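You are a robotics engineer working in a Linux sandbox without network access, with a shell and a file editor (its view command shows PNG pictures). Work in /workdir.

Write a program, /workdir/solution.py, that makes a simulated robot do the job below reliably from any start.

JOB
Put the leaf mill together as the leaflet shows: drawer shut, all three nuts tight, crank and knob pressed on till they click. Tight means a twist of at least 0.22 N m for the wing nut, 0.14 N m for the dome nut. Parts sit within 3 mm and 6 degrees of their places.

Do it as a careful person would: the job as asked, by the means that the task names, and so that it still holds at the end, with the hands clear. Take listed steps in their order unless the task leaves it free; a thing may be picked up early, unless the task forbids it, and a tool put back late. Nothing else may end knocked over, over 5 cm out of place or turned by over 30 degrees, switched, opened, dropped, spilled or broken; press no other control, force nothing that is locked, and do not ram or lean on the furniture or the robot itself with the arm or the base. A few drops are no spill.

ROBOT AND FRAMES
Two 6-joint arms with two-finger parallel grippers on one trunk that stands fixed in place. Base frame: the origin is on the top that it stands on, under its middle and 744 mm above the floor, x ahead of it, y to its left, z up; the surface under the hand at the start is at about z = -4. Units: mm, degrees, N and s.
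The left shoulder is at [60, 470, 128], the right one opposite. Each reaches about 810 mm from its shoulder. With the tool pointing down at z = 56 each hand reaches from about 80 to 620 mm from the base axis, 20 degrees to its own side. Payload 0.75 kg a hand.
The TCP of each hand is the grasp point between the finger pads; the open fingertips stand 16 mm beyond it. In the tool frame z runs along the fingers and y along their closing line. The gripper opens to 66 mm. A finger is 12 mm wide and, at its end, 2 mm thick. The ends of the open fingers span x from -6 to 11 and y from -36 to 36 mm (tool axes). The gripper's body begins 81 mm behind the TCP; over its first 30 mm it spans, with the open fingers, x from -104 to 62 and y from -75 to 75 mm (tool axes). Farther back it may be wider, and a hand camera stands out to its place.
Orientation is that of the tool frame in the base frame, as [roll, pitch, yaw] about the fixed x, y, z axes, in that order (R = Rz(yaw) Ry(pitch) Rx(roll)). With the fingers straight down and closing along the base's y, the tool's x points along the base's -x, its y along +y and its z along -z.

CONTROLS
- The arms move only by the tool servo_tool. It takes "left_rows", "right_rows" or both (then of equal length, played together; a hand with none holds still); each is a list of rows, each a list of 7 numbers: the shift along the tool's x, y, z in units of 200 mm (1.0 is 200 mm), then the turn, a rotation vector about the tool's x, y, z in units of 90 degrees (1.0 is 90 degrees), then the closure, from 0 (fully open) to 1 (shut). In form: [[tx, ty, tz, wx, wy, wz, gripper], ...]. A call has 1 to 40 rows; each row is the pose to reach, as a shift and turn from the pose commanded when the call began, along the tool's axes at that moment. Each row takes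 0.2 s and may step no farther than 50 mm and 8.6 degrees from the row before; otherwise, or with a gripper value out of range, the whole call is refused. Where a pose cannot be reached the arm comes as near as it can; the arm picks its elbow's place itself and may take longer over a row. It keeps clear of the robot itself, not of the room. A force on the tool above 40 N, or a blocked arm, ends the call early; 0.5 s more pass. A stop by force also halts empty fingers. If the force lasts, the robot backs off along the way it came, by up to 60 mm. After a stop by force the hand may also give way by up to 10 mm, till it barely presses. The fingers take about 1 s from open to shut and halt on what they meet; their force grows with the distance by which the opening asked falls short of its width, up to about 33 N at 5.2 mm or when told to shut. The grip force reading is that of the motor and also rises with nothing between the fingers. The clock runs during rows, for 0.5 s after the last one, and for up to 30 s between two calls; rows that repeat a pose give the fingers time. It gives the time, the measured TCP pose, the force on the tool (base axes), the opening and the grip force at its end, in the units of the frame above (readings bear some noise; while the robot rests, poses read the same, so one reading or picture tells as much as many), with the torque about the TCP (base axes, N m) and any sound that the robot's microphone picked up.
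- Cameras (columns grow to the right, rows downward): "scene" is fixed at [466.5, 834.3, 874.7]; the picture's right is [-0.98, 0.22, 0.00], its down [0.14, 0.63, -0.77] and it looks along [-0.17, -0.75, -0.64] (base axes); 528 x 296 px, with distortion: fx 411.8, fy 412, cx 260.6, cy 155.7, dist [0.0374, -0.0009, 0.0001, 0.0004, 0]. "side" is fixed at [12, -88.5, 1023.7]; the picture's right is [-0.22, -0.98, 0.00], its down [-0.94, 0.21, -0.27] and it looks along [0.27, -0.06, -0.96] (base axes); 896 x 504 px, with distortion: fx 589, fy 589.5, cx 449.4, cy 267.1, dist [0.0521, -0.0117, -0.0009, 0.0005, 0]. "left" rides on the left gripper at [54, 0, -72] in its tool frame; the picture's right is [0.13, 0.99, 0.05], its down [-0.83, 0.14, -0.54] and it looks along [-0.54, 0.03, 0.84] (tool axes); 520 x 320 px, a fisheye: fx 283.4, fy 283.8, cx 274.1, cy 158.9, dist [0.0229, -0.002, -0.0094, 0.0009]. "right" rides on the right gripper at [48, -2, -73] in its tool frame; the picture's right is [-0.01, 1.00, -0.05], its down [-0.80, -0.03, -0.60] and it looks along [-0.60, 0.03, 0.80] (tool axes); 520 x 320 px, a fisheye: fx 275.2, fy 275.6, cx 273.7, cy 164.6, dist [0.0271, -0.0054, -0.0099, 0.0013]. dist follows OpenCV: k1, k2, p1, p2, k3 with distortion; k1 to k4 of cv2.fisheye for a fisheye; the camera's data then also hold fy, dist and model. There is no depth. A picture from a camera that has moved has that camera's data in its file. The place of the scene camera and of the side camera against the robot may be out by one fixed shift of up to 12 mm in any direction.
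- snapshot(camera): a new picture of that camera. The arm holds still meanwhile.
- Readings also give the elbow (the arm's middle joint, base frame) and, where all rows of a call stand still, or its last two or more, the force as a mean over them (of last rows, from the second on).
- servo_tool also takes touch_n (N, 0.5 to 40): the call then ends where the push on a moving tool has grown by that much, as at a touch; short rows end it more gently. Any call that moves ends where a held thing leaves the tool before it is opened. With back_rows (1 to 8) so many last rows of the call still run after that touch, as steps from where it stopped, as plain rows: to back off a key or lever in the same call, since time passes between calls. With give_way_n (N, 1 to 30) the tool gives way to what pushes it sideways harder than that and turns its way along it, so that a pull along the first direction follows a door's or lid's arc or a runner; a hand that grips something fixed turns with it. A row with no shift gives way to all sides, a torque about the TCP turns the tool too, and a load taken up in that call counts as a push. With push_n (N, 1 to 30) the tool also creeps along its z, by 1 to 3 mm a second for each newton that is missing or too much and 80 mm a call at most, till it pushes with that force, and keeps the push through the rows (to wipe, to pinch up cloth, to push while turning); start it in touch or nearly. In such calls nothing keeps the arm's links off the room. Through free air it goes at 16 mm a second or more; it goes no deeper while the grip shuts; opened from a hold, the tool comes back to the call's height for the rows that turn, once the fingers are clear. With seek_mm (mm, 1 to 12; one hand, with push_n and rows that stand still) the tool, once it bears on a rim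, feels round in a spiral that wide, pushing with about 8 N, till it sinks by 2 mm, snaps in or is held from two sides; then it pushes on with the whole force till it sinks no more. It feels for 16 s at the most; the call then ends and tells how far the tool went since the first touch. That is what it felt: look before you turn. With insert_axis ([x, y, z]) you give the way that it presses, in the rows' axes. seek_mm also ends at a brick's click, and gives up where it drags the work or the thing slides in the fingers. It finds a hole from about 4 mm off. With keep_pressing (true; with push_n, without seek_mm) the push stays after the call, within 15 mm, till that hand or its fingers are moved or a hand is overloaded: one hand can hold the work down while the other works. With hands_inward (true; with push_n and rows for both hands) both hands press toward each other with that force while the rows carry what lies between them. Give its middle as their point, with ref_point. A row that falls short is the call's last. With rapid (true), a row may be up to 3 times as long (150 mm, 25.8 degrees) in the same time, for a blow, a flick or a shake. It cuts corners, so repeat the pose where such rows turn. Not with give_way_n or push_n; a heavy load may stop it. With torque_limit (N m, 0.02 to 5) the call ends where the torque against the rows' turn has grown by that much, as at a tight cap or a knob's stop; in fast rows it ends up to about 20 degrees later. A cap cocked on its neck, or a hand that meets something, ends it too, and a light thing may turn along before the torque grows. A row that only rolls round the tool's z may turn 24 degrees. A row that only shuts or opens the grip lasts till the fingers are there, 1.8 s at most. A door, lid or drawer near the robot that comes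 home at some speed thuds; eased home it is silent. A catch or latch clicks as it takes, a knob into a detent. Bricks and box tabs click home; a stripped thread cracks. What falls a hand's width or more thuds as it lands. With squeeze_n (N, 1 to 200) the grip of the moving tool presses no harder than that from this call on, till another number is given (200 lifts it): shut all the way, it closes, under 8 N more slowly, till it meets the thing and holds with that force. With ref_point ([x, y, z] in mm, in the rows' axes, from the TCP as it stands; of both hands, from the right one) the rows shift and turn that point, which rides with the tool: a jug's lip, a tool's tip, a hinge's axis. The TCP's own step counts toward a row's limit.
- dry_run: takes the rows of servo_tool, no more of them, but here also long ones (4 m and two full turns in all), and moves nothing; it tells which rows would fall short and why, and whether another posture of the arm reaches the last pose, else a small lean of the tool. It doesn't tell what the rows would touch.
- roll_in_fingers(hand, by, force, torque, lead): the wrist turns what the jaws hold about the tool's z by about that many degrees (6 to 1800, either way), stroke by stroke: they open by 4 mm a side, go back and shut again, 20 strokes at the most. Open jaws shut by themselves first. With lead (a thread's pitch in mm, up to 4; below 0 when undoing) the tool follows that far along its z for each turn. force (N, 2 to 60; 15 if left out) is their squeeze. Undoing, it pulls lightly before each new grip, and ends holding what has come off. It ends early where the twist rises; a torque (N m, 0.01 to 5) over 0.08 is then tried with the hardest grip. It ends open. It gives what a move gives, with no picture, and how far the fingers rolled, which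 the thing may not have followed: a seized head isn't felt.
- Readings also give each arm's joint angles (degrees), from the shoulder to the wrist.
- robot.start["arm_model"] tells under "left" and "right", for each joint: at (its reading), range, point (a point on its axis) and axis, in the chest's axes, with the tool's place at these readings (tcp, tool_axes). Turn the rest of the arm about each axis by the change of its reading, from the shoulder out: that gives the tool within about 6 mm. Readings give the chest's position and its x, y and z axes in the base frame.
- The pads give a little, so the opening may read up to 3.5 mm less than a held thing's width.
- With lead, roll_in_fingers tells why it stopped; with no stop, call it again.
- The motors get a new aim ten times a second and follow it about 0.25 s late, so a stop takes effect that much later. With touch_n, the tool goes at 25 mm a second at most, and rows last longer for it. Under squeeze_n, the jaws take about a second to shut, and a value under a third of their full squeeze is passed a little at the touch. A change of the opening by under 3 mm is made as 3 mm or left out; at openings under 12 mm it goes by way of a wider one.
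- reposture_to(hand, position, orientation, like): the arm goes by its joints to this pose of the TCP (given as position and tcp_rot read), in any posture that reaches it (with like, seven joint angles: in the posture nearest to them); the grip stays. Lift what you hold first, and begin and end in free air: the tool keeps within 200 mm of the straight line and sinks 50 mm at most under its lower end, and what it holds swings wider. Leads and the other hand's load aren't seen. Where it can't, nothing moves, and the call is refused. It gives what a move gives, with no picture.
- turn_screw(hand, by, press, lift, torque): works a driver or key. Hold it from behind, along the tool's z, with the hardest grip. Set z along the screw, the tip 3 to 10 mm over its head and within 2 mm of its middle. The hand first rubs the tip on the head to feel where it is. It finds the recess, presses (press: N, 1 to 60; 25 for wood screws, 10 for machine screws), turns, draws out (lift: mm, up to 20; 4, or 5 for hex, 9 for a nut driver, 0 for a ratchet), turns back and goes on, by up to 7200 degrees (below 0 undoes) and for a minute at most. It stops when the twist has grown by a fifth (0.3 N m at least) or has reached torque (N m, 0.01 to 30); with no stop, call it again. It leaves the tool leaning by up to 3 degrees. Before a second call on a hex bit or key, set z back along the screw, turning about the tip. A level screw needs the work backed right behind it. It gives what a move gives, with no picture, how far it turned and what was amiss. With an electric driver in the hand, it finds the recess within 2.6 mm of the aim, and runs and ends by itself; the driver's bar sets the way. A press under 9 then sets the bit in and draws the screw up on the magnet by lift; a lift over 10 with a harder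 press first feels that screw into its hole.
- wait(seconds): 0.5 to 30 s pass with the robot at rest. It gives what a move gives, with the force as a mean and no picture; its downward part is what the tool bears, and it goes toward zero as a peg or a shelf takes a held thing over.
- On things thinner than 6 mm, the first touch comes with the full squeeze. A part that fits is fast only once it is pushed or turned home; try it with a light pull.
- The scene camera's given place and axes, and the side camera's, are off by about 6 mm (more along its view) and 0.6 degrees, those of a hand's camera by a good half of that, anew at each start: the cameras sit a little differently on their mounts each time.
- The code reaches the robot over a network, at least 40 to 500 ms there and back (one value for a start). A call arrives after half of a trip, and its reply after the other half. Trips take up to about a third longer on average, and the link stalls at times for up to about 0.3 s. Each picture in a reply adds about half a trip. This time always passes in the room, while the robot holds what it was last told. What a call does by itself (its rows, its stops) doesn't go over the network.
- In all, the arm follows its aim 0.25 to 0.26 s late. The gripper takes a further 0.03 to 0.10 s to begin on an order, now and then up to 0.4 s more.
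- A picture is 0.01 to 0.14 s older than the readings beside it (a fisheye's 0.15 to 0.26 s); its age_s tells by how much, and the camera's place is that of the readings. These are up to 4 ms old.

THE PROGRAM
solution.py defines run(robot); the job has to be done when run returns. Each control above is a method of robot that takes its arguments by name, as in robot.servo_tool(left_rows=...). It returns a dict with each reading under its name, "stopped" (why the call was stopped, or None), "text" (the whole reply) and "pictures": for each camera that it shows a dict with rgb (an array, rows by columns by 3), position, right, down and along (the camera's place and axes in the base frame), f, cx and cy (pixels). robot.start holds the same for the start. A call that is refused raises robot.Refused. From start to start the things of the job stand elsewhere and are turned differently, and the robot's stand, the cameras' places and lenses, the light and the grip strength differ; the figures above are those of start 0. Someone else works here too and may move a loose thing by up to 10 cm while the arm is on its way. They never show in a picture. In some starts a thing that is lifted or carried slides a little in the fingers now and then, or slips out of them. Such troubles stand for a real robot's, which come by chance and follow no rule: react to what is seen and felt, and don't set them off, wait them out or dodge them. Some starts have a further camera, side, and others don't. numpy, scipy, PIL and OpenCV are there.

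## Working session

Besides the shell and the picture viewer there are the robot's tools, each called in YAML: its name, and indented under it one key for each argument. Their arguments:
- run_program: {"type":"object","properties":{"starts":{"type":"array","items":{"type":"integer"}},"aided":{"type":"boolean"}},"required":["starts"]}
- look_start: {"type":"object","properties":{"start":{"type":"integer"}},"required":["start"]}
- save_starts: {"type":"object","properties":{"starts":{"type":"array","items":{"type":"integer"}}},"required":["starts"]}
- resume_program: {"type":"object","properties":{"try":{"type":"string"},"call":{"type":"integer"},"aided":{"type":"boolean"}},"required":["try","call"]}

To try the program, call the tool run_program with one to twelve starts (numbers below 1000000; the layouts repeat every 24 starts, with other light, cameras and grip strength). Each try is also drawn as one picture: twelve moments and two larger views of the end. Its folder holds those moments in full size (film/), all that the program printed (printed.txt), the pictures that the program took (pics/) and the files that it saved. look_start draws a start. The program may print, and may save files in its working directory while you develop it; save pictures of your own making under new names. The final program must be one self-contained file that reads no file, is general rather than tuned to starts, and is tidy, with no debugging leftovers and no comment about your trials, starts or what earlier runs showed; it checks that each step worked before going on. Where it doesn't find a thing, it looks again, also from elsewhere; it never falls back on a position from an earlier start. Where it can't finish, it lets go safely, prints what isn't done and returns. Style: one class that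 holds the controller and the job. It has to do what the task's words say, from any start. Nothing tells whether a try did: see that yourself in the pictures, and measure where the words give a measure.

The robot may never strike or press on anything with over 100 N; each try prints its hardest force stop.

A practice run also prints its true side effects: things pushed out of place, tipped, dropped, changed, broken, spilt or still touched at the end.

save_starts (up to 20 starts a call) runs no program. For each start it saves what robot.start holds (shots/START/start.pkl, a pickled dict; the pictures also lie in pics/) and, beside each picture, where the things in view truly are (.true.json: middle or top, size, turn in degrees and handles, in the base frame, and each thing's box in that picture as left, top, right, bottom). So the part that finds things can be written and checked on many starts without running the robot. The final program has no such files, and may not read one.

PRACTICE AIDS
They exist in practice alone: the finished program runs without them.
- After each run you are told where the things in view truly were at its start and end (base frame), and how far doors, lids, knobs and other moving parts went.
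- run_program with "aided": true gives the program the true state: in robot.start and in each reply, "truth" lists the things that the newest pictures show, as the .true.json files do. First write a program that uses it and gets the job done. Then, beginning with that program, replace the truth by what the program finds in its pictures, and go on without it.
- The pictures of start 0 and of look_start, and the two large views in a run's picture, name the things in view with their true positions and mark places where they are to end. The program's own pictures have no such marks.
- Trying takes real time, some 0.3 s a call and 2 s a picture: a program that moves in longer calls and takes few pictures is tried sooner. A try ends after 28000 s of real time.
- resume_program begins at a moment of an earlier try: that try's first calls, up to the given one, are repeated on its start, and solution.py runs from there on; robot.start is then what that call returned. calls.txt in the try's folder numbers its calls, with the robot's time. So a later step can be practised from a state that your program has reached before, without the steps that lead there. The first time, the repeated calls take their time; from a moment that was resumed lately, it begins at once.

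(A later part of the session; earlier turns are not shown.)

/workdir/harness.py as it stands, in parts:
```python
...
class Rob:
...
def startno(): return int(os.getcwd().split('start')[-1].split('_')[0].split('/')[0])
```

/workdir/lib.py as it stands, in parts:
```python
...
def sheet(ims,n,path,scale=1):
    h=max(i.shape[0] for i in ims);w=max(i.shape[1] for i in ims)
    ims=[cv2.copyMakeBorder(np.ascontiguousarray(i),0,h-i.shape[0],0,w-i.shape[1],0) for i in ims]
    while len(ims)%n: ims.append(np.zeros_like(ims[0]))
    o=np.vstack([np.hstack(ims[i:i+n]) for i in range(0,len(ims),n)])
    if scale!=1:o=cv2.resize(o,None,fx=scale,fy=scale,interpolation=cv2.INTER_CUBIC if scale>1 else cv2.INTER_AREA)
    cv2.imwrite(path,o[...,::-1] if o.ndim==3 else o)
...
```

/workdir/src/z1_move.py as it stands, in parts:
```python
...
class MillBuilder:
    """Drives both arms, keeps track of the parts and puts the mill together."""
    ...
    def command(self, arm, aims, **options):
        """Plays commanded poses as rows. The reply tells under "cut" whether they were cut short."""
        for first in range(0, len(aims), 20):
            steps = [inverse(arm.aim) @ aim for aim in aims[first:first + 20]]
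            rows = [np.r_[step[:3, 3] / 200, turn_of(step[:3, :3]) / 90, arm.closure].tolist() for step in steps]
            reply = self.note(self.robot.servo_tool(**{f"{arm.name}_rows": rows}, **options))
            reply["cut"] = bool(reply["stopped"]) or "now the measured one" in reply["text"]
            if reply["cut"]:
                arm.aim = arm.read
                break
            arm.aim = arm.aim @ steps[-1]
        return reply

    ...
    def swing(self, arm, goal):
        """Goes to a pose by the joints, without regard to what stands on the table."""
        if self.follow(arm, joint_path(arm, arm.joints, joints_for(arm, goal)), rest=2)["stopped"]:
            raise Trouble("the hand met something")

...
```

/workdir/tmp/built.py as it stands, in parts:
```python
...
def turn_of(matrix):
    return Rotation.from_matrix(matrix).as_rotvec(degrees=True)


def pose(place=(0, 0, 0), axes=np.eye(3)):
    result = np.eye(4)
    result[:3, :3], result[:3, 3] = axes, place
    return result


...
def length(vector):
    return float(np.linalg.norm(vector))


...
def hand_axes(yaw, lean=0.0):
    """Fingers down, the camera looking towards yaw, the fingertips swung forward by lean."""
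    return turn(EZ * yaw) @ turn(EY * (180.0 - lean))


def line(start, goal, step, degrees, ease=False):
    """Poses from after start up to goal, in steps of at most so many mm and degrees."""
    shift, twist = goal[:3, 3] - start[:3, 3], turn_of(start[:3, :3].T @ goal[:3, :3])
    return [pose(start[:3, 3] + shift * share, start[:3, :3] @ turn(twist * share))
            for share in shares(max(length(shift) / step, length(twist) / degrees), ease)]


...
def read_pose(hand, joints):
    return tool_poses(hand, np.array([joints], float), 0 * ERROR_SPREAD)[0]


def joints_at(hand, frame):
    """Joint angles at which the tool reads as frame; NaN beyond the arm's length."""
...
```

run_program:
  starts: [0,1,2,3,4,5,6,7]
  aided: true

```text
start 0: the program ran to its end; ended at 184 s after 81 calls; force stops 0; side effects: none; picture: runs/008_start0/film.png
truly, at the start (base frame, mm): powder drawer middle [238.0, 19.0, 18.0], turned -107.0 degrees; foot bearing middle [217.0, -342.0, 8.0], turned -85.0 degrees; spindle middle [562.0, -411.0, 71.0], turned -37.0 degrees; cone burr middle [330.0, -315.0, 9.0], turned -87.0 degrees; ring burr middle [299.0, -501.0, 10.0], turned -97.0 degrees; spacer middle [309.0, 192.0, 10.0], turned -84.0 degrees; spacer middle [304.0, 134.0, 10.0], turned -126.0 degrees; clamp plate middle [472.0, -94.0, 12.0], turned 67.0 degrees; copper hopper middle [429.0, 93.0, 24.0], turned -77.0 degrees; bearing bar middle [383.0, -300.0, 4.0], turned -106.0 degrees; flanged bush middle [188.0, -257.0, 3.0], turned -118.0 degrees; nylon collar middle [197.0, -169.0, 2.0], turned -99.0 degrees; wing nut middle [349.0, 131.0, 6.0], turned -80.0 degrees; wing nut middle [399.0, 193.0, 6.0], turned -73.0 degrees; crank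 middle [453.0, -365.0, 12.0], turned -118.0 degrees; dome nut middle [281.0, -381.0, 6.0], turned -93.0 degrees
truly, at the end (base frame, mm): powder drawer middle [238.0, 19.0, 18.0], turned -107.0 degrees; foot bearing middle [217.0, -342.0, 8.0], turned -85.0 degrees; spindle middle [562.0, -411.0, 71.0], turned -37.0 degrees; cone burr middle [330.0, -315.0, 9.0], turned -87.0 degrees; ring burr middle [299.0, -501.0, 10.0], turned -97.0 degrees; spacer middle [309.0, 192.0, 10.0], turned -84.0 degrees; spacer middle [304.0, 134.0, 10.0], turned -126.0 degrees; clamp plate middle [472.0, -94.0, 12.0], turned 67.0 degrees; copper hopper middle [429.0, 93.0, 24.0], turned -77.0 degrees; bearing bar middle [383.0, -300.0, 4.0], turned -106.0 degrees; flanged bush middle [188.0, -257.0, 3.0], turned -118.0 degrees; nylon collar middle [197.0, -169.0, 2.0], turned -99.0 degrees; wing nut middle [349.0, 131.0, 6.0], turned -80.0 degrees; wing nut middle [399.0, 193.0, 6.0], turned -73.0 degrees; crank middle [453.0, -365.0, 12.0], turned -118.0 degrees; dome nut middle [281.0, -381.0, 6.0], turned -93.0 degrees

start 1: the program ran to its end; ended at 190 s after 85 calls; force stops 0; side effects: none; picture: runs/008_start1/film.png
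truly, at the start (base frame, mm): powder drawer middle [151.0, 63.0, 21.0], turned -111.0 degrees; foot bearing middle [215.0, -62.0, 10.0], turned -82.0 degrees; spindle middle [488.0, -363.0, 75.0], turned 43.0 degrees; cone burr middle [121.0, -228.0, 11.0], turned -126.0 degrees; ring burr middle [186.0, -364.0, 12.0], turned -53.0 degrees; spacer middle [123.0, 204.0, 12.0], turned -63.0 degrees; spacer middle [223.0, 296.0, 12.0], turned -64.0 degrees; clamp plate middle [400.0, -21.0, 16.0], turned 90.0 degrees; copper hopper middle [412.0, 207.0, 27.0], turned -103.0 degrees; bearing bar middle [380.0, -259.0, 6.0], turned -116.0 degrees; flanged bush middle [278.0, 206.0, 6.0], turned -118.0 degrees; nylon collar middle [265.0, -196.0, 5.0], turned -103.0 degrees; wing nut middle [193.0, -159.0, 9.0], turned 69.0 degrees; wing nut middle [425.0, 107.0, 9.0], turned -99.0 degrees; crank middle [441.0, -206.0, 14.0], turned -59.0 degrees; dome nut middle [221.0, -294.0, 9.0], turned -104.0 degrees
truly, at the end (base frame, mm): powder drawer middle [151.0, 63.0, 21.0], turned -111.0 degrees; foot bearing middle [215.0, -62.0, 10.0], turned -82.0 degrees; spindle middle [488.0, -363.0, 75.0], turned 43.0 degrees; cone burr middle [121.0, -228.0, 11.0], turned -126.0 degrees; ring burr middle [186.0, -364.0, 12.0], turned -53.0 degrees; spacer middle [123.0, 204.0, 12.0], turned -63.0 degrees; spacer middle [223.0, 296.0, 12.0], turned -64.0 degrees; clamp plate middle [400.0, -21.0, 16.0], turned 90.0 degrees; copper hopper middle [412.0, 207.0, 27.0], turned -103.0 degrees; bearing bar middle [380.0, -259.0, 6.0], turned -116.0 degrees; flanged bush middle [278.0, 206.0, 6.0], turned -118.0 degrees; nylon collar middle [265.0, -196.0, 5.0], turned -103.0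 degrees; wing nut middle [193.0, -159.0, 9.0], turned 69.0 degrees; wing nut middle [425.0, 107.0, 9.0], turned -99.0 degrees; crank middle [441.0, -206.0, 14.0], turned -59.0 degrees; dome nut middle [221.0, -294.0, 9.0], turned -104.0 degrees

start 2: the program ran to its end; ended at 187 s after 81 calls; force stops 0; side effects: none; picture: runs/008_start2/film.png
truly, at the start (base frame, mm): powder drawer middle [393.0, 71.0, 13.0], turned 99.0 degrees; foot bearing middle [126.0, -193.0, 2.0], turned -74.0 degrees; spindle middle [494.0, -383.0, 66.0], turned 95.0 degrees; cone burr middle [221.0, -213.0, 3.0], turned -117.0 degrees; ring burr middle [215.0, -473.0, 4.0], turned -78.0 degrees; spacer middle [332.0, 249.0, 4.0], turned -129.0 degrees; spacer middle [297.0, 210.0, 4.0], turned -69.0 degrees; clamp plate middle [436.0, -87.0, 5.0], turned 75.0 degrees; copper hopper middle [203.0, 70.0, 18.0], turned -80.0 degrees; bearing bar middle [378.0, -280.0, -2.0], turned -85.0 degrees; flanged bush middle [210.0, -345.0, -3.0], turned -81.0 degrees; nylon collar middle [281.0, 147.0, -4.0], turned -55.0 degrees; wing nut middle [316.0, -245.0, 0.0], turned -112.0 degrees; wing nut middle [374.0, 181.0, 0.0], turned -44.0 degrees; crank middle [448.0, -257.0, 6.0], turned -67.0 degrees; dome nut middle [265.0, -422.0, 0.0], turned -78.0 degrees
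truly, at the end (base frame, mm): powder drawer middle [393.0, 71.0, 13.0], turned 99.0 degrees; foot bearing middle [126.0, -193.0, 2.0], turned -74.0 degrees; spindle middle [494.0, -383.0, 66.0], turned 95.0 degrees; cone burr middle [221.0, -213.0, 3.0], turned -117.0 degrees; ring burr middle [215.0, -473.0, 4.0], turned -78.0 degrees; spacer middle [332.0, 249.0, 4.0], turned -129.0 degrees; spacer middle [297.0, 210.0, 4.0], turned -69.0 degrees; clamp plate middle [436.0, -87.0, 5.0], turned 75.0 degrees; copper hopper middle [203.0, 70.0, 18.0], turned -80.0 degrees; bearing bar middle [378.0, -280.0, -2.0], turned -85.0 degrees; flanged bush middle [210.0, -345.0, -3.0], turned -81.0 degrees; nylon collar middle [281.0, 147.0, -4.0], turned -55.0 degrees; wing nut middle [316.0, -245.0, 0.0], turned -112.0 degrees; wing nut middle [374.0, 181.0, 0.0], turned -44.0 degrees; crank middle [448.0, -257.0, 6.0], turned -67.0 degrees; dome nut middle [265.0, -422.0, 0.0], turned -78.0 degrees
  r = _umath_linalg.det(a, signature=signature)

start 3: the program ran to its end; ended at 170 s after 83 calls; force stops 0; side effects: none; picture: runs/008_start3/film.png
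truly, at the start (base frame, mm): powder drawer middle [219.0, 47.0, 14.0], turned -101.0 degrees; foot bearing middle [205.0, -109.0, 3.0], turned -39.0 degrees; spindle middle [548.0, -376.0, 67.0], turned -7.0 degrees; cone burr middle [141.0, -309.0, 4.0], turned -76.0 degrees; ring burr middle [273.0, -397.0, 5.0], turned -125.0 degrees; spacer middle [336.0, 72.0, 5.0], turned -122.0 degrees; spacer middle [218.0, 228.0, 5.0], turned -122.0 degrees; clamp plate middle [470.0, -76.0, 6.0], turned -62.0 degrees; copper hopper middle [399.0, 137.0, 19.0], turned -64.0 degrees; bearing bar middle [435.0, -268.0, -1.0], turned -91.0 degrees; flanged bush middle [383.0, -296.0, -1.0], turned -75.0 degrees; nylon collar middle [305.0, 266.0, -3.0], turned -65.0 degrees; wing nut middle [382.0, -356.0, 2.0], turned 69.0 degrees; wing nut middle [406.0, 251.0, 2.0], turned -76.0 degrees; crank middle [492.0, -224.0, 7.0], turned -102.0 degrees; dome nut middle [376.0, -227.0, 1.0], turned -80.0 degrees
truly, at the end (base frame, mm): powder drawer middle [219.0, 47.0, 14.0], turned -101.0 degrees; foot bearing middle [205.0, -109.0, 3.0], turned -39.0 degrees; spindle middle [548.0, -376.0, 67.0], turned -7.0 degrees; cone burr middle [141.0, -309.0, 4.0], turned -76.0 degrees; ring burr middle [273.0, -397.0, 5.0], turned -125.0 degrees; spacer middle [336.0, 72.0, 5.0], turned -122.0 degrees; spacer middle [218.0, 228.0, 5.0], turned -122.0 degrees; clamp plate middle [470.0, -76.0, 6.0], turned -62.0 degrees; copper hopper middle [399.0, 137.0, 19.0], turned -64.0 degrees; bearing bar middle [435.0, -268.0, -1.0], turned -91.0 degrees; flanged bush middle [383.0, -296.0, -1.0], turned -75.0 degrees; nylon collar middle [305.0, 266.0, -3.0], turned -65.0 degrees;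 wing nut middle [382.0, -356.0, 2.0], turned 69.0 degrees; wing nut middle [406.0, 251.0, 2.0], turned -76.0 degrees; crank middle [492.0, -224.0, 7.0], turned -102.0 degrees; dome nut middle [376.0, -227.0, 1.0], turned -80.0 degrees

start 4: the program ran to its end; ended at 187 s after 81 calls; force stops 0; side effects: none; picture: runs/008_start4/film.png
truly, at the start (base frame, mm): powder drawer middle [259.0, 21.0, 19.0], turned -95.0 degrees; foot bearing middle [240.0, -254.0, 8.0], turned -118.0 degrees; spindle middle [505.0, -469.0, 75.0], turned 105.0 degrees; cone burr middle [145.0, -230.0, 9.0], turned -41.0 degrees; ring burr middle [212.0, -445.0, 10.0], turned -101.0 degrees; spacer middle [160.0, 55.0, 10.0], turned -90.0 degrees; spacer middle [122.0, 176.0, 10.0], turned -108.0 degrees; clamp plate middle [454.0, -141.0, 11.0], turned 74.0 degrees; copper hopper middle [398.0, 52.0, 25.0], turned -101.0 degrees; bearing bar middle [358.0, -316.0, 4.0], turned -79.0 degrees; flanged bush middle [294.0, 178.0, 4.0], turned -91.0 degrees; nylon collar middle [237.0, -191.0, 2.0], turned -81.0 degrees; wing nut middle [239.0, -324.0, 7.0], turned -157.0 degrees; wing nut middle [330.0, 165.0, 7.0], turned -72.0 degrees; crank middle [469.0, -335.0, 12.0], turned -86.0 degrees; dome nut middle [310.0, -394.0, 6.0], turned -106.0 degrees
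truly, at the end (base frame, mm): powder drawer middle [259.0, 21.0, 19.0], turned -95.0 degrees; foot bearing middle [240.0, -254.0, 8.0], turned -118.0 degrees; spindle middle [505.0, -469.0, 75.0], turned 105.0 degrees; cone burr middle [145.0, -230.0, 9.0], turned -41.0 degrees; ring burr middle [212.0, -445.0, 10.0], turned -101.0 degrees; spacer middle [160.0, 55.0, 10.0], turned -90.0 degrees; spacer middle [122.0, 176.0, 10.0], turned -108.0 degrees; clamp plate middle [454.0, -141.0, 11.0], turned 74.0 degrees; copper hopper middle [398.0, 52.0, 25.0], turned -101.0 degrees; bearing bar middle [358.0, -316.0, 4.0], turned -79.0 degrees; flanged bush middle [294.0, 178.0, 4.0], turned -91.0 degrees; nylon collar middle [237.0, -191.0, 2.0], turned -81.0 degrees; wing nut middle [239.0, -324.0, 7.0], turned -157.0 degrees; wing nut middle [330.0, 165.0, 7.0], turned -72.0 degrees; crank middle [469.0, -335.0, 12.0], turned -86.0 degrees; dome nut middle [310.0, -394.0, 6.0], turned -106.0 degrees

start 5: the program ran to its end; ended at 174 s after 81 calls; force stops 0; side effects: none; picture: runs/008_start5/film.png
truly, at the start (base frame, mm): powder drawer middle [421.0, 93.0, 21.0], turned 84.0 degrees; foot bearing middle [270.0, -197.0, 11.0], turned -91.0 degrees; spindle middle [512.0, -437.0, 74.0], turned 101.0 degrees; cone burr middle [138.0, -298.0, 12.0], turned -75.0 degrees; ring burr middle [239.0, -424.0, 13.0], turned -76.0 degrees; spacer middle [326.0, 202.0, 13.0], turned -119.0 degrees; spacer middle [191.0, 62.0, 13.0], turned -92.0 degrees; clamp plate middle [446.0, -72.0, 14.0], turned 101.0 degrees; copper hopper middle [300.0, 99.0, 27.0], turned -84.0 degrees; bearing bar middle [401.0, -282.0, 7.0], turned -89.0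 degrees; flanged bush middle [236.0, -277.0, 6.0], turned -68.0 degrees; nylon collar middle [257.0, -330.0, 5.0], turned -128.0 degrees; wing nut middle [283.0, 222.0, 9.0], turned -86.0 degrees; wing nut middle [373.0, -422.0, 9.0], turned 87.0 degrees; crank middle [480.0, -236.0, 15.0], turned -105.0 degrees; dome nut middle [322.0, -405.0, 9.0], turned -128.0 degrees
truly, at the end (base frame, mm): powder drawer middle [421.0, 93.0, 21.0], turned 84.0 degrees; foot bearing middle [270.0, -197.0, 11.0], turned -91.0 degrees; spindle middle [512.0, -437.0, 74.0], turned 101.0 degrees; cone burr middle [138.0, -298.0, 12.0], turned -75.0 degrees; ring burr middle [239.0, -424.0, 13.0], turned -76.0 degrees; spacer middle [326.0, 202.0, 13.0], turned -119.0 degrees; spacer middle [191.0, 62.0, 13.0], turned -92.0 degrees; clamp plate middle [446.0, -72.0, 14.0], turned 101.0 degrees; copper hopper middle [300.0, 99.0, 27.0], turned -84.0 degrees; bearing bar middle [401.0, -282.0, 7.0], turned -89.0 degrees; flanged bush middle [236.0, -277.0, 6.0], turned -68.0 degrees; nylon collar middle [257.0, -330.0, 5.0], turned -128.0 degrees; wing nut middle [283.0, 222.0, 9.0], turned -86.0 degrees; wing nut middle [373.0, -422.0, 9.0], turned 87.0 degrees; crank middle [480.0, -236.0, 15.0], turned -105.0 degrees; dome nut middle [322.0, -405.0, 9.0], turned -128.0 degrees
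  r = _umath_linalg.det(a, signature=signature)

start 6: the program ran to its end; ended at 176 s after 84 calls; force stops 0; side effects: none; picture: runs/008_start6/film.png
truly, at the start (base frame, mm): powder drawer middle [218.0, 38.0, 17.0], turned -134.0 degrees; foot bearing middle [271.0, -301.0, 7.0], turned -112.0 degrees; spindle middle [571.0, -329.0, 71.0], turned 43.0 degrees; cone burr middle [191.0, -238.0, 7.0], turned -101.0 degrees; ring burr middle [201.0, -398.0, 8.0], turned -66.0 degrees; spacer middle [292.0, 237.0, 8.0], turned -78.0 degrees; spacer middle [336.0, 258.0, 8.0], turned -96.0 degrees; clamp plate middle [453.0, -82.0, 12.0], turned -79.0 degrees; copper hopper middle [444.0, 153.0, 23.0], turned -71.0 degrees; bearing bar middle [387.0, -287.0, 3.0], turned -85.0 degrees; flanged bush middle [233.0, -146.0, 2.0], turned -63.0 degrees; nylon collar middle [267.0, -244.0, 1.0], turned -65.0 degrees; wing nut middle [180.0, 144.0, 5.0], turned -58.0 degrees; wing nut middle [330.0, 143.0, 5.0], turned -97.0 degrees; crank middle [476.0, -271.0, 10.0], turned -103.0 degrees; dome nut middle [283.0, -414.0, 5.0], turned -98.0 degrees
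truly, at the end (base frame, mm): powder drawer middle [218.0, 38.0, 17.0], turned -134.0 degrees; foot bearing middle [271.0, -301.0, 7.0], turned -112.0 degrees; spindle middle [571.0, -329.0, 71.0], turned 43.0 degrees; cone burr middle [191.0, -238.0, 7.0], turned -101.0 degrees; ring burr middle [201.0, -398.0, 8.0], turned -66.0 degrees; spacer middle [292.0, 237.0, 8.0], turned -78.0 degrees; spacer middle [336.0, 258.0, 8.0], turned -96.0 degrees; clamp plate middle [453.0, -82.0, 12.0], turned -79.0 degrees; copper hopper middle [444.0, 153.0, 23.0], turned -71.0 degrees; bearing bar middle [387.0, -287.0, 3.0], turned -85.0 degrees; flanged bush middle [233.0, -146.0, 2.0], turned -63.0 degrees; nylon collar middle [267.0, -244.0, 1.0], turned -65.0 degrees; wing nut middle [180.0, 144.0, 5.0], turned -58.0 degrees; wing nut middle [330.0, 143.0, 5.0], turned -97.0 degrees; crank middle [476.0, -271.0, 10.0], turned -103.0 degrees; dome nut middle [283.0, -414.0, 5.0], turned -98.0 degrees

start 7: the program ran to its end; ended at 168 s after 81 calls; force stops 0; side effects: none; picture: runs/008_start7/film.png
truly, at the start (base frame, mm): powder drawer middle [237.0, 38.0, 20.0], turned -96.0 degrees; foot bearing middle [351.0, -446.0, 9.0], turned -106.0 degrees; spindle middle [472.0, -402.0, 73.0], turned 39.0 degrees; cone burr middle [114.0, -292.0, 10.0], turned -74.0 degrees; ring burr middle [276.0, -407.0, 11.0], turned -59.0 degrees; spacer middle [195.0, 231.0, 11.0], turned -68.0 degrees; spacer middle [262.0, 189.0, 11.0], turned -102.0 degrees; clamp plate middle [455.0, -107.0, 13.0], turned 99.0 degrees; copper hopper middle [451.0, 75.0, 25.0], turned -47.0 degrees; bearing bar middle [394.0, -301.0, 5.0], turned -97.0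 degrees; flanged bush middle [302.0, -296.0, 5.0], turned -112.0 degrees; nylon collar middle [306.0, -255.0, 3.0], turned -73.0 degrees; wing nut middle [418.0, 185.0, 8.0], turned -81.0 degrees; wing nut middle [338.0, 227.0, 8.0], turned -115.0 degrees; crank middle [463.0, -268.0, 13.0], turned -88.0 degrees; dome nut middle [250.0, -205.0, 7.0], turned -110.0 degrees
truly, at the end (base frame, mm): powder drawer middle [237.0, 38.0, 20.0], turned -96.0 degrees; foot bearing middle [351.0, -446.0, 9.0], turned -106.0 degrees; spindle middle [472.0, -402.0, 73.0], turned 39.0 degrees; cone burr middle [114.0, -292.0, 10.0], turned -74.0 degrees; ring burr middle [276.0, -407.0, 11.0], turned -59.0 degrees; spacer middle [195.0, 231.0, 11.0], turned -68.0 degrees; spacer middle [262.0, 189.0, 11.0], turned -102.0 degrees; clamp plate middle [455.0, -107.0, 13.0], turned 99.0 degrees; copper hopper middle [451.0, 75.0, 25.0], turned -47.0 degrees; bearing bar middle [394.0, -301.0, 5.0], turned -97.0 degrees; flanged bush middle [302.0, -296.0, 5.0], turned -112.0 degrees; nylon collar middle [306.0, -255.0, 3.0], turned -73.0 degrees; wing nut middle [418.0, 185.0, 8.0], turned -81.0 degrees; wing nut middle [338.0, 227.0, 8.0], turned -115.0 degrees; crank middle [463.0, -268.0, 13.0], turned -88.0 degrees; dome nut middle [250.0, -205.0, 7.0], turned -110.0 degrees
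```

```bash
cd /workdir; grep -h -A0 "^cal" runs/008*/log.txt; grep -h ERR runs/008_start[0134]/log.txt; tail -22 runs/008_start2/log.txt | cut -c1-200; grep -h -o "\['.*" runs/008*/log.txt | sed 's/[0-9.]\+/N/g' | sort | uniq -c | sort -rn | head
```

```text
cal -4.106116616026998 0.3255506547035574 10.399403776
--
cal -0.9434007532440774 0.2846134638302633 8.865582977
--
cal -9.264381598029082 0.25547019636450846 9.91080529
--
cal -8.510441341915095 0.24723911298597961 9.807621144999999
--
cal -2.833846175941587 0.2989439684631055 9.182750429
--
cal -1.4458723480529423 0.27572138414447217 11.036893243
--
cal -4.357532852201347 0.31424903226522155 10.738096006
--
cal -1.380398148305029 0.3095914743490292 9.57576769
ERR [1.52 1.29 1.92 0.64 0.97 1.02] [-0.27  1.   -0.38] [ 0.54 -0.08  1.62] [ 0.26  0.12 -2.19] [-0.32 -0.85  0.2   0.9  -0.31 -0.9 ] [0.15 0.45 0.25 0.08 0.07 0.06]
ERR [1.98 0.87 3.82 0.72 0.8  1.1 ] [ 0.04 -1.35 -0.16] [ 0.23 -0.18  5.04] [ 0.2  -0.06  0.1 ] [-0.03 -0.45  0.37  0.26 -0.45 -0.17] [0.08 0.52 0.35 0.07 0.17 0.2 ]
ERR [0.4  0.79 2.56 2.46 1.54 1.94] [1.05 0.32 0.53] [ 0.19  0.03 -0.07] [-0.56 -0.37 -0.36] [-0.23 -0.76  0.28  0.25 -0.48  0.  ] [0.07 0.56 0.43 0.16 0.14 0.14]
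ERR [1.58 0.59 0.48 0.96 1.9  1.44] [ 1.08 -0.19 -1.89] [-0.55 -0.66  0.77] [ 0.17 -0.14  2.84] [-0.14 -0.91  0.71  0.46 -0.86  0.02] [0.11 0.49 0.35 0.09 0.09 0.09]
  File "solution.py", line 13, in run
    for k in range(5): m.glide(a,g);E.append(length(a.tool[:3,3]-g[:3,3]))
                       ~~~~~~~^^^^^
  File "/workdir/tmp/built.py", line 617, in glide
    return self.follow(arm, path, **options)
           ~~~~~~~~~~~^^^^^^^^^^^^^^^^^^^^^^
  File "/workdir/tmp/built.py", line 601, in follow
    aims += line(aims[-1], read_pose(arm.name, last + lead), 48, 8.3)
            ~~~~^^^^^^^^^^^^^^^^^^^^^^^^^^^^^^^^^^^^^^^^^^^^^^^^^^^^^
  File "/workdir/tmp/built.py", line 68, in line
    shift, twist = goal[:3, 3] - start[:3, 3], turn_of(start[:3, :3].T @ goal[:3, :3])
                                               ~~~~~~~^^^^^^^^^^^^^^^^^^^^^^^^^^^^^^^^
  File "/workdir/tmp/built.py", line 20, in turn_of
    return Rotation.from_matrix(matrix).as_rotvec(degrees=True)
           ~~~~~~~~~~~~~~~~~~~~^^^^^^^^
  File "scipy/spatial/transform/_rotation.pyx", line 1159, in scipy.spatial.transform._rotation.Rotation.from_matrix
    u, s, vh = gufunc(a, signature=signature)
               ~~~~~~^^^^^^^^^^^^^^^^^^^^^^^^
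    raise LinAlgError("SVD did not converge")
numpy.linalg.LinAlgError: SVD did not converge
```

```bash
cd /workdir && for s in 0 1 2 3 4 5 6 7; do echo $s $(grep -c ERR runs/008_start$s/log.txt) $(tail -1 runs/008_start$s/log.txt | cut -c1-80); done; grep '#' runs/008_start0/log.txt | sed -n '14,50p' | cut -c1-110; head -c 900 runs/008_start0/calls.txt; ls runs/008_start0
```

```text
0 1 Refused: row 1 steps farther than a row can; nothing moved
1 1 lib.Trouble: a pose is out of reach
2 1 numpy.linalg.LinAlgError: SVD did not converge
3 1 Refused: 7.623893201114643 is not a number from -7.5 to 7.5
4 1 Refused: row 1 steps farther than a row can; nothing moved
5 1 numpy.linalg.LinAlgError: SVD did not converge
6 1 [-0. 0. 0.]].
7 1 Refused: row 1 steps farther than a row can; nothing moved
  #24 52s l 1  [219.9, 290.8, 232.7] [173.4, -15.7, 50.1] F [0.6, -1.7, 1.2] Tz -0.01 o 66.0 0.1  
  #26 56s l 17  [341.0, 299.8, 245.4] [-169.1, -10.8, 134.8] F [-2.6, 1.4, -2.1] Tz 0.02 o 66.0 0.0  
  #28 59s l 8  [298.9, 400.8, 282.0] [-179.5, 0.8, 160.0] F [1.9, -0.8, 1.7] Tz -0.03 o 66.0 0.1  
  #30 62s r 8  [480.7, -479.9, 228.0] [-175.1, -18.2, 160.0] F [-4.4, -0.5, -2.8] Tz 0.0 o 66.0 0.1  
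  #32 66s r 14  [479.9, -359.6, 259.0] [172.2, -9.6, 95.0] F [4.0, 0.4, 0.1] Tz -0.01 o 66.0 0.0  
  #34 71s r 20  [381.6, -479.3, 220.3] [-176.4, -14.7, -128.1] F [2.4, -0.1, 1.0] Tz -0.01 o 66.0 0.0  
  #35 73s r 7  [358.7, -500.4, 216.5] [174.3, -19.5, -100.0] F [2.4, -0.2, 0.5] Tz -0.02 o 66.0 0.1  
  #37 78s r 20  [306.0, -475.4, 231.5] [-174.5, -11.2, 119.4] F [2.5, -0.9, 0.7] Tz 0.01 o 66.0 0.0  
  #38 80s r 6  [299.6, -470.3, 235.2] [-172.2, -11.6, 100.0] F [2.2, -1.1, 1.7] Tz 0.02 o 66.0 0.1  
  #40 85s r 20  [273.4, -420.4, 211.6] [178.3, -6.1, -118.7] F [1.6, 0.5, 0.9] Tz -0.02 o 66.0 0.1  
  #41 89s r 14  [260.1, -400.1, 200.6] [173.9, -8.4, -40.3] F [1.6, 1.0, -0.6] Tz -0.03 o 66.0 0.0  
  #43 94s r 20  [242.2, -358.1, 202.1] [177.9, -5.0, 175.0] F [-0.7, -1.6, -1.2] Tz -0.02 o 66.0 0.1  
  #44 98s r 16  [231.4, -330.3, 212.8] [-169.5, -9.9, 80.1] F [-1.3, -0.6, 0.1] Tz 0.02 o 66.0 0.0  
  #46 103s r 19  [340.2, -368.4, 270.1] [179.8, -14.8, -170.1] F [-1.9, -1.7, -1.7] Tz -0.01 o 66.0 0.0  
  #48 108s r 18  [441.7, -292.2, 208.6] [-172.5, -15.4, -69.9] F [-1.1, -1.2, 0.2] Tz -0.07 o 66.0 0.0  
  #50 112s r 17  [449.7, -188.5, 225.3] [172.3, -11.9, -154.9] F [0.9, 0.2, 1.2] Tz -0.01 o 66.0 0.0  
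  #52 116s r 13  [307.5, -250.7, 199.4] [-169.9, -16.1, 139.9] F [3.1, 2.7, -0.1] Tz 0.01 o 66.0 0.1  
  #54 121s r 20  [189.0, -260.0, 223.2] [174.1, -12.8, -75.0] F [1.8, 3.0, 0.5] Tz -0.04 o 66.0 0.0  
  #55 124s r 8  [168.7, -271.4, 228.8] [170.2, -12.2, -40.1] F [0.8, 1.7, 0.4] Tz 0.01 o 66.0 0.1  
  #57 128s r 17  [152.2, -179.1, 197.2] [-171.7, -14.2, -140.0] F [-0.7, -1.6, -2.1] Tz 0.04 o 66.0 0.0  
  #59 132s r 11  [169.7, -70.1, 215.2] [172.4, -5.9, -180.0] F [-0.9, -2.1, -0.4] Tz -0.01 o 66.0 0.0  
  #61 135s r 13  [269.6, -139.0, 266.6] [179.8, -11.5, -114.7] F [-2.5, -3.1, -2.0] Tz 0.0 o 66.0 0.1  
  #63 139s r 13  [391.4, -70.1, 220.2] [-174.3, -10.0, -50.0] F [-3.8, -4.3, -2.4] Tz 0.0 o 66.0 0.1  
  #65 144s r 20  [321.2, -30.3, 200.7] [167.9, -0.9, 174.7] F [1.9, 4.3, 0.8] Tz 0.01 o 66.0 0.0  
  #66 147s r 9  [299.0, -21.9, 199.5] [170.2, -13.9, 134.6] F [2.2, 4.1, 1.5] Tz -0.01 o 66.0 0.0  
  #68 152s r 20  [293.5, -134.6, 205.8] [-167.3, 6.5, -87.9] F [2.0, 2.9, 0.3] Tz 0.01 o 66.0 0.1  
  #69 156s r 13  [288.1, -192.1, 204.8] [-170.2, -17.8, -20.3] F [1.3, 3.0, 0.1] Tz -0.03 o 66.0 0.0  
  #71 169s r 14  [308.2, -114.1, 223.1] [-179.5, 0.8, -83.9] F [-2.0, -2.7, -1.1] Tz 0.01 o 66.0 0.1  
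  #72 170s r 2  [308.4, -114.8, 222.8] [-179.4, 0.4, -84.4] F [0.0, -0.2, -0.7] Tz 0.03 o 66.0 0.0  
  #73 171s r 2  [306.5, -117.0, 222.8] [-179.9, -0.2, -84.5] F [1.0, 1.1, 0.5] Tz 0.0 o 66.0 0.0  
  #74 172s r 2  [307.0, -115.6, 222.4] [-179.7, 0.2, -84.5] F [1.1, 1.3, 1.4] Tz -0.02 o 66.0 0.1  
  #75 174s r 2  [307.3, -114.4, 223.4] [-179.8, 0.6, -84.5] F [-0.1, 0.4, 0.2] Tz -0.03 o 66.0 0.0  
  #76 175s r 2  [306.9, -114.6, 222.1] [-179.5, 0.3, -84.5] F [0.6, 1.2, -0.1] Tz 0.0 o 66.0 0.1  
  #77 177s r 6  [306.9, -114.2, 212.5] [-179.5, 0.2, -84.7] F [1.5, 2.6, 1.8] Tz -0.03 o 66.0 0.2  
  #78 179s r 6  [307.7, -115.3, 204.5] [-180.0, 0.4, -84.3] F [1.2, 2.6, 1.2] Tz -0.01 o 66.0 0.0  
  #79 181s r 6  [307.4, -115.1, 190.7] [-179.6, 0.1, -85.0] F [2.6, 3.6, 1.5] Tz -0.01 o 66.0 0.1  
  #80 184s r 13  [267.7, -298.3, 236.2] [179.4, 1.2, -148.4] F [1.3, 1.7, 1.6] Tz 0.01 o 66.0 0.1  
1 2.9 s servo_tool
2 3.2 s snapshot
3 6.6 s servo_tool
4 6.9 s snapshot
5 11.4 s servo_tool
6 11.7 s snapshot
7 15.4 s servo_tool
8 15.6 s snapshot
9 19.4 s servo_tool
10 19.7 s snapshot
11 24.6 s servo_tool
12 24.9 s snapshot
13 29.0 s servo_tool
14 29.2 s snapshot
15 34.2 s servo_tool
16 35.7 s servo_tool
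17 36.0 s snapshot
18 40.9 s servo_tool
19 42.2 s servo_tool
20 42.5 s snapshot
21 45.6 s servo_tool
22 45.9 s snapshot
23 50.8 s servo_tool
24 51.8 s servo_tool
25 52.0 s snapshot
26 56.3 s servo_tool
27 56.6 s snapshot
28 59.0 s servo_tool
29 59.3 s snapshot
30 61.8 s servo_tool
31 62.0 s snapshot
32 65.7 s servo_tool
33 66.0 s snapshot
34 70.8 s servo_tool
35 73.0 s servo_tool
36 73.2 s snapshot
37 78.2 s servo_tool
38 80.2 s servo_tool
39 80.4 s snapshot
40 85.2 s servo_tool
41 88.8 s servo_tool
42 89.1 s snapshot
43 94.1 s servo_tool
44 98.0 s servo_tool
45 98.2 s snapshot
46 102calls.txt
film
film.png
log.txt
pics
printed.txt
solution.py
survey.pkl
```

```bash
cd /workdir && python3 - <<'E'
s=open('src/z1_move.py').read()
s=s.replace("arm.aim = arm.aim @ steps[-1]","arm.aim = aims[first + len(steps) - 1]")
open('src/z1_move.py','w').write(s)
E
mkdir -p data; for s in 0 1 2 3 4 5 6 7; do cp runs/008_start$s/survey.pkl data/survey$s.pkl; done
cat > solution.py <<'E'
import sys; sys.path.insert(0,'/workdir')
from harness import *
def run(robot):
    sys.stdout=open('log.txt','w',buffering=1)
    m=MillBuilder(Rob(robot));a=m.right;out=[];s=startno()
    m.swing(m.left,pose((300,400,280),hand_axes(-20)))
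    m.swing(a,pose((320,-140,250),hand_axes(40)))
    q=joints_at('right',a.aim)
    for d,n in((.03,14),(.1,20),(.25,14),(.5,10),(1.,6)):
        for sg in(1,-1):
            for i in range(n):
                q=q+sg*d*np.array([1,1,-1,1,1,1]);p=read_pose('right',q);st=length(p[:3,3]-a.aim[:3,3])
                m.command(a,[p]*(1 if s==0 else 3) if s!=2 else line(a.aim,p,.8,1));out.append((d,sg,st,q,a.joints,p,a.read))
    pickle.dump(out,open('out.pkl','wb'))
E
```

```text
(no output)
```

run_program:
  starts: [0,2]
  aided: true

```text
start 0: the program ran to its end; ended at 132 s after 130 calls; force stops 0; side effects: none; picture: runs/009_start0/film.png
truly, at the start (base frame, mm): powder drawer middle [238.0, 19.0, 18.0], turned -107.0 degrees; foot bearing middle [217.0, -342.0, 8.0], turned -85.0 degrees; spindle middle [562.0, -411.0, 71.0], turned -37.0 degrees; cone burr middle [330.0, -315.0, 9.0], turned -87.0 degrees; ring burr middle [299.0, -501.0, 10.0], turned -97.0 degrees; spacer middle [309.0, 192.0, 10.0], turned -84.0 degrees; spacer middle [304.0, 134.0, 10.0], turned -126.0 degrees; clamp plate middle [472.0, -94.0, 12.0], turned 67.0 degrees; copper hopper middle [429.0, 93.0, 24.0], turned -77.0 degrees; bearing bar middle [383.0, -300.0, 4.0], turned -106.0 degrees; flanged bush middle [188.0, -257.0, 3.0], turned -118.0 degrees; nylon collar middle [197.0, -169.0, 2.0], turned -99.0 degrees; wing nut middle [349.0, 131.0, 6.0], turned -80.0 degrees; wing nut middle [399.0, 193.0, 6.0], turned -73.0 degrees; crank middle [453.0, -365.0, 12.0], turned -118.0 degrees; dome nut middle [281.0, -381.0, 6.0], turned -93.0 degrees
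truly, at the end (base frame, mm): powder drawer middle [238.0, 19.0, 18.0], turned -107.0 degrees; foot bearing middle [217.0, -342.0, 8.0], turned -85.0 degrees; spindle middle [562.0, -411.0, 71.0], turned -37.0 degrees; cone burr middle [330.0, -315.0, 9.0], turned -87.0 degrees; ring burr middle [299.0, -501.0, 10.0], turned -97.0 degrees; spacer middle [309.0, 192.0, 10.0], turned -84.0 degrees; spacer middle [304.0, 134.0, 10.0], turned -126.0 degrees; clamp plate middle [472.0, -94.0, 12.0], turned 67.0 degrees; copper hopper middle [429.0, 93.0, 24.0], turned -77.0 degrees; bearing bar middle [383.0, -300.0, 4.0], turned -106.0 degrees; flanged bush middle [188.0, -257.0, 3.0], turned -118.0 degrees; nylon collar middle [197.0, -169.0, 2.0], turned -99.0 degrees; wing nut middle [349.0, 131.0, 6.0], turned -80.0 degrees; wing nut middle [399.0, 193.0, 6.0], turned -73.0 degrees; crank middle [453.0, -365.0, 12.0], turned -118.0 degrees; dome nut middle [281.0, -381.0, 6.0], turned -93.0 degrees

start 2: the program ran to its end; ended at 210 s after 130 calls; force stops 0; side effects: none; picture: runs/009_start2/film.png
truly, at the start (base frame, mm): powder drawer middle [393.0, 71.0, 13.0], turned 99.0 degrees; foot bearing middle [126.0, -193.0, 2.0], turned -74.0 degrees; spindle middle [494.0, -383.0, 66.0], turned 95.0 degrees; cone burr middle [221.0, -213.0, 3.0], turned -117.0 degrees; ring burr middle [215.0, -473.0, 4.0], turned -78.0 degrees; spacer middle [332.0, 249.0, 4.0], turned -129.0 degrees; spacer middle [297.0, 210.0, 4.0], turned -69.0 degrees; clamp plate middle [436.0, -87.0, 5.0], turned 75.0 degrees; copper hopper middle [203.0, 70.0, 18.0], turned -80.0 degrees; bearing bar middle [378.0, -280.0, -2.0], turned -85.0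 degrees; flanged bush middle [210.0, -345.0, -3.0], turned -81.0 degrees; nylon collar middle [281.0, 147.0, -4.0], turned -55.0 degrees; wing nut middle [316.0, -245.0, 0.0], turned -112.0 degrees; wing nut middle [374.0, 181.0, 0.0], turned -44.0 degrees; crank middle [448.0, -257.0, 6.0], turned -67.0 degrees; dome nut middle [265.0, -422.0, 0.0], turned -78.0 degrees
truly, at the end (base frame, mm): powder drawer middle [393.0, 71.0, 13.0], turned 99.0 degrees; foot bearing middle [126.0, -193.0, 2.0], turned -74.0 degrees; spindle middle [494.0, -383.0, 66.0], turned 95.0 degrees; cone burr middle [221.0, -213.0, 3.0], turned -117.0 degrees; ring burr middle [215.0, -473.0, 4.0], turned -78.0 degrees; spacer middle [332.0, 249.0, 4.0], turned -129.0 degrees; spacer middle [297.0, 210.0, 4.0], turned -69.0 degrees; clamp plate middle [436.0, -87.0, 5.0], turned 75.0 degrees; copper hopper middle [203.0, 70.0, 18.0], turned -80.0 degrees; bearing bar middle [378.0, -280.0, -2.0], turned -85.0 degrees; flanged bush middle [210.0, -345.0, -3.0], turned -81.0 degrees; nylon collar middle [281.0, 147.0, -4.0], turned -55.0 degrees; wing nut middle [316.0, -245.0, 0.0], turned -112.0 degrees; wing nut middle [374.0, 181.0, 0.0], turned -44.0 degrees; crank middle [448.0, -257.0, 6.0], turned -67.0 degrees; dome nut middle [265.0, -422.0, 0.0], turned -78.0 degrees
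```

```bash
cd /workdir && cat > plot.py <<'E'
import numpy as np,cv2
def plot(series,w=700,h=200,lim=None,title=''):
    im=np.full((h,w,3),255,np.uint8);S=[np.array(s,float) for s in series];lo,hi=lim or (min(s.min() for s in S),max(s.max() for s in S));hi+=1e-6
    for s,c in zip(S,[(255,0,0),(0,160,0),(0,0,255),(200,120,0),(160,0,160),(0,160,160)]):
        P=np.c_[np.linspace(30,w-5,len(s)),h-10-(s-lo)/(hi-lo)*(h-20)].astype(np.int32);cv2.polylines(im,[P],False,c,1,cv2.LINE_AA)
        for p in P:cv2.circle(im,tuple(p.tolist()),2,c,-1)
    for t,y in((f'{hi:.2f} {title}',12),(f'{lo:.2f}',h-4)):cv2.putText(im,t,(0,y),0,.4,(0,0,0))
    return im
E
cat > /tmp/t3.py <<'E'
import sys;sys.path.insert(0,'/workdir')
from lib import *
from plot import plot
O=[pickle.load(open(f'runs/009_start{s}/out.pkl','rb')) for s in(0,2)]
ims=[plot([[x[3][j]-x[4][j] for x in o] for o in O],title=f'J{j+1}') for j in range(6)]
ims+=[plot([[x[2] for x in O[0]]],title='step')]
sheet(ims,2,'tmp/a.png')
E
python3 /tmp/t3.py
```

```text
(no output)
```

View /workdir/tmp/a.png

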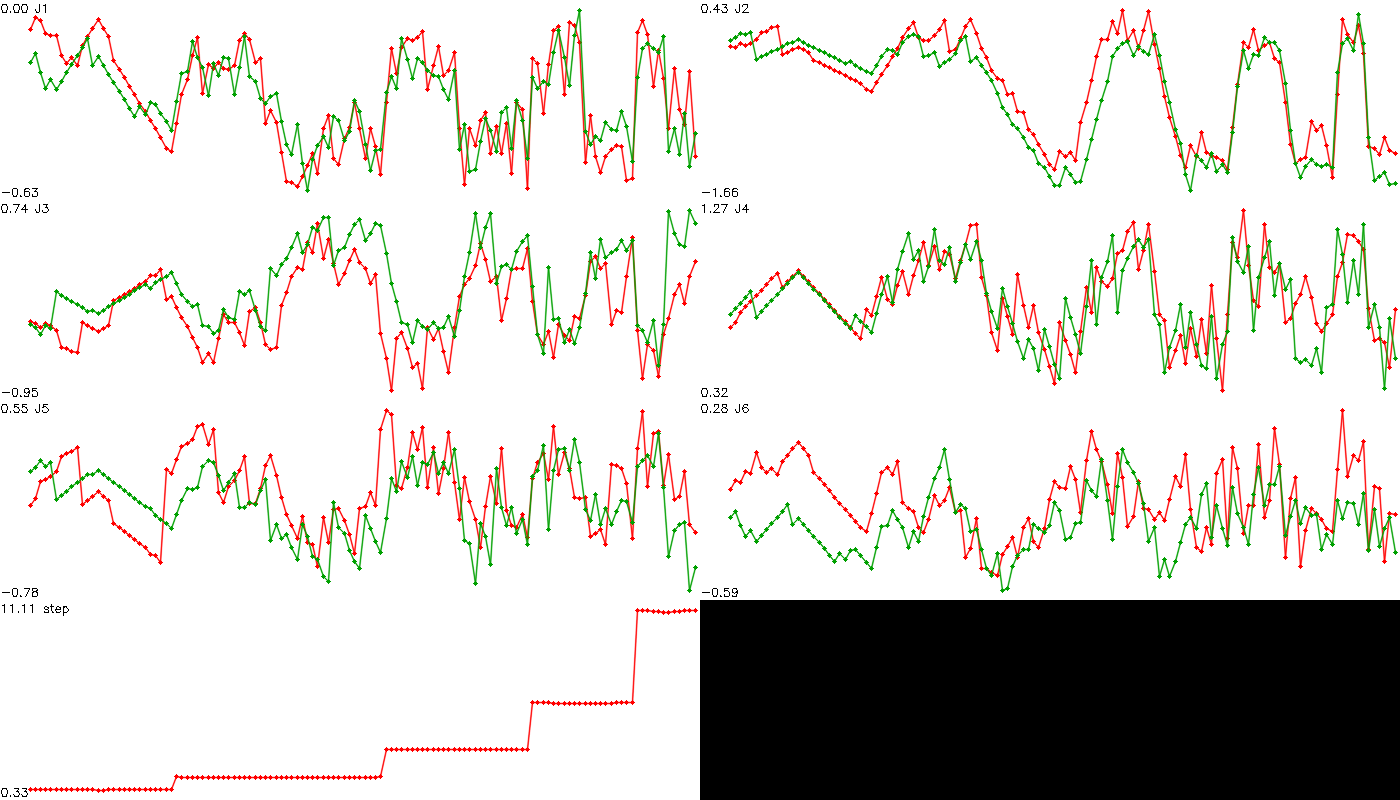

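```bash
cd /workdir && cat > /tmp/t3.py <<'E'
import sys;sys.path.insert(0,'/workdir')
from lib import *
from plot import plot
O=[pickle.load(open(f'runs/009_start{s}/out.pkl','rb')) for s in(0,2)]
E=[np.array([np.r_[x[6][:3,3]-x[5][:3,3],turn_of(x[6][:3,:3]@x[5][:3,:3].T)] for x in o]) for o in O]
ims=[plot([e[:,j]-e[:,j].mean() for e in E],title='xyzabc'[j],w=900) for j in range(6)]
sheet(ims,2,'tmp/a.png')
for i in range(0,14): print(O[0][i][4]-O[0][0][4],O[1][i][4]-O[1][0][4])
E
python3 /tmp/t3.py
```

```text
[0. 0. 0. 0. 0. 0.] [0. 0. 0. 0. 0. 0.]
[-0.01  0.04 -0.02 -0.   -0.02 -0.01] [0. 0. 0. 0. 0. 0.]
[ 0.03  0.03 -0.01 -0.02 -0.12  0.03] [ 0.1  -0.01  0.04  0.   -0.02  0.1 ]
[ 0.1   0.08 -0.07 -0.02 -0.1   0.  ] [ 0.18  0.03 -0.08  0.    0.05  0.18]
[ 0.14  0.09 -0.08 -0.02 -0.1   0.04] [ 0.18  0.03 -0.08  0.    0.05  0.18]
[ 0.17  0.08 -0.07 -0.02 -0.1  -0.03] [ 0.25  0.37 -0.45  0.17  0.35  0.27]
[ 0.27  0.03  0.06 -0.02 -0.18  0.07] [ 0.25  0.37 -0.45  0.17  0.35  0.27]
[ 0.33  0.04  0.04 -0.02 -0.18  0.13] [ 0.25  0.37 -0.45  0.17  0.35  0.27]
[ 0.34  0.03  0.04 -0.02 -0.16  0.14] [ 0.25  0.37 -0.45  0.17  0.35  0.27]
[ 0.4   0.04  0.02 -0.02 -0.16  0.2 ] [ 0.25  0.37 -0.45  0.17  0.35  0.27]
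[ 0.36  0.4  -0.3   0.09  0.29  0.16] [ 0.25  0.37 -0.45  0.17  0.35  0.27]
[ 0.36  0.4  -0.3   0.09  0.29  0.16] [ 0.25  0.37 -0.45  0.17  0.35  0.27]
[ 0.36  0.4  -0.3   0.09  0.29  0.16] [ 0.37  0.39 -0.49  0.17  0.38  0.39]
[ 0.36  0.4  -0.3   0.09  0.29  0.16] [ 0.37  0.39 -0.49  0.17  0.38  0.39]
```

View /workdir/tmp/a.png

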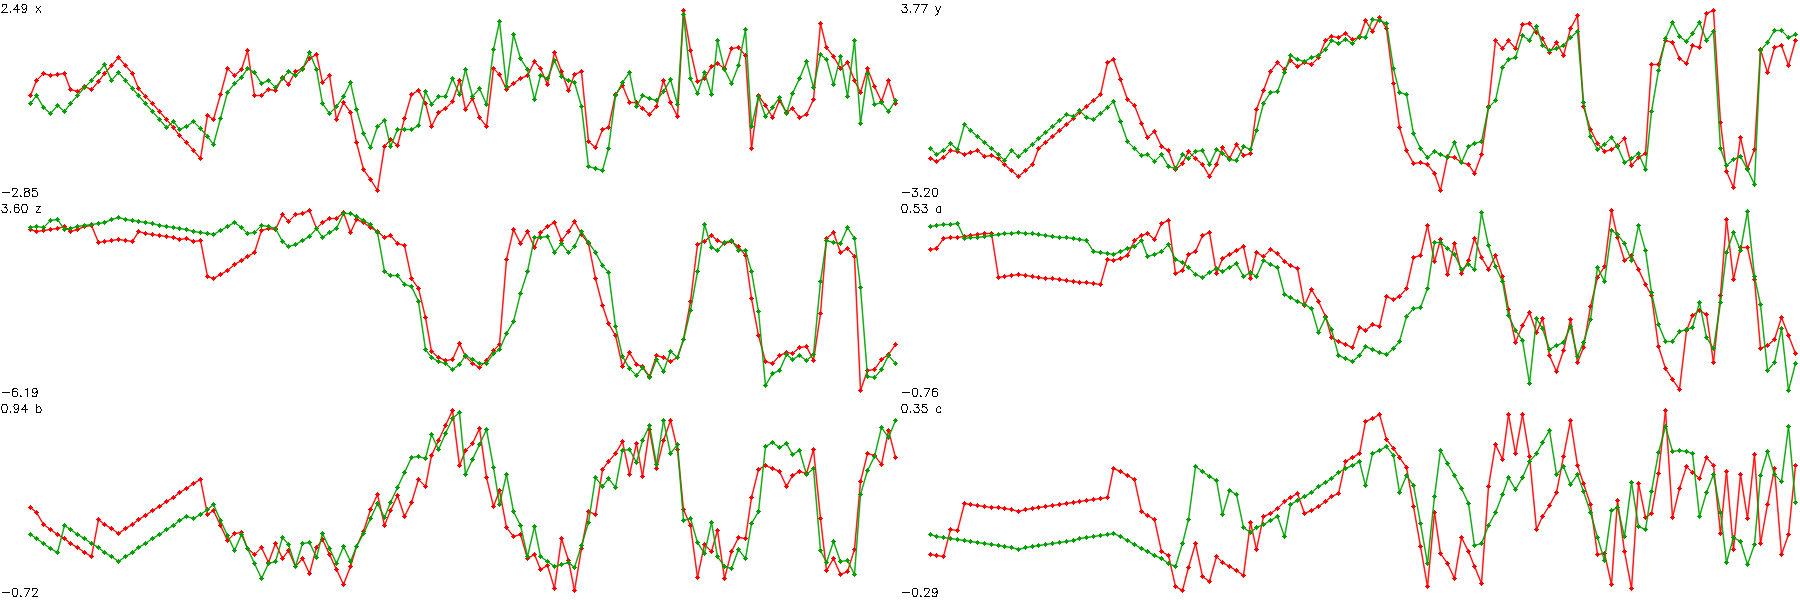

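```bash
cd /workdir && cat > solution.py <<'E'
import sys; sys.path.insert(0,'/workdir')
from harness import *
def run(robot):
    sys.stdout=open('log.txt','w',buffering=1)
    R=Rob(robot);m=MillBuilder(R);a=m.right;out=[];s=startno()
    m.swing(m.left,pose((300,400,280),hand_axes(-20)))
    m.swing(a,pose((320,-140,190),hand_axes(40)))
    q0=joints_at('right',a.aim);rng=np.random.default_rng(0)
    D=np.array([.7,2,1.3,1,1,1])*[1,1,1,1,-1,1]
    for mode,prof in enumerate([(1,1,0,0),(1,1,.66,.33,0,0),(1.5,1.5,1,.5,.2,.05,0,0),(.5,-.4,.3,-.2,.1,0,0),(.6,.6,-.4,-.4,.25,.25,0,0)]):
        for i in range(14):
            q=q0+(rng.normal(0,.15,6) if i>4 else 0)
            m.command(a,[read_pose('right',q-D*k) for k in prof]);out.append((mode,q,a.joints,a.aim,a.read,R.last['right_joint angles']))
    pickle.dump(out,open('out.pkl','wb'))
E
cat > /tmp/t3.py <<'E'
import sys;sys.path.insert(0,'/workdir')
from lib import *
O=pickle.load(open(f'runs/010_start0/out.pkl','rb'))
for m in range(5):
    o=[x for x in O if x[0]==m];E=np.array([np.r_[x[4][:3,3]-x[3][:3,3],turn_of(x[4][:3,:3]@x[3][:3,:3].T)] for x in o])
    J=np.array([x[1]-x[2] for x in o]);J2=np.array([x[1]-np.delete(x[5],2) for x in o])
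    print(m,E.mean(0),E[1:5].std(0),E[5:].std(0),'\n   ',J.mean(0),J[1:].std(0),J2[1:].std(0),(J-J2).std(0))
E
```

```text
(no output)
```

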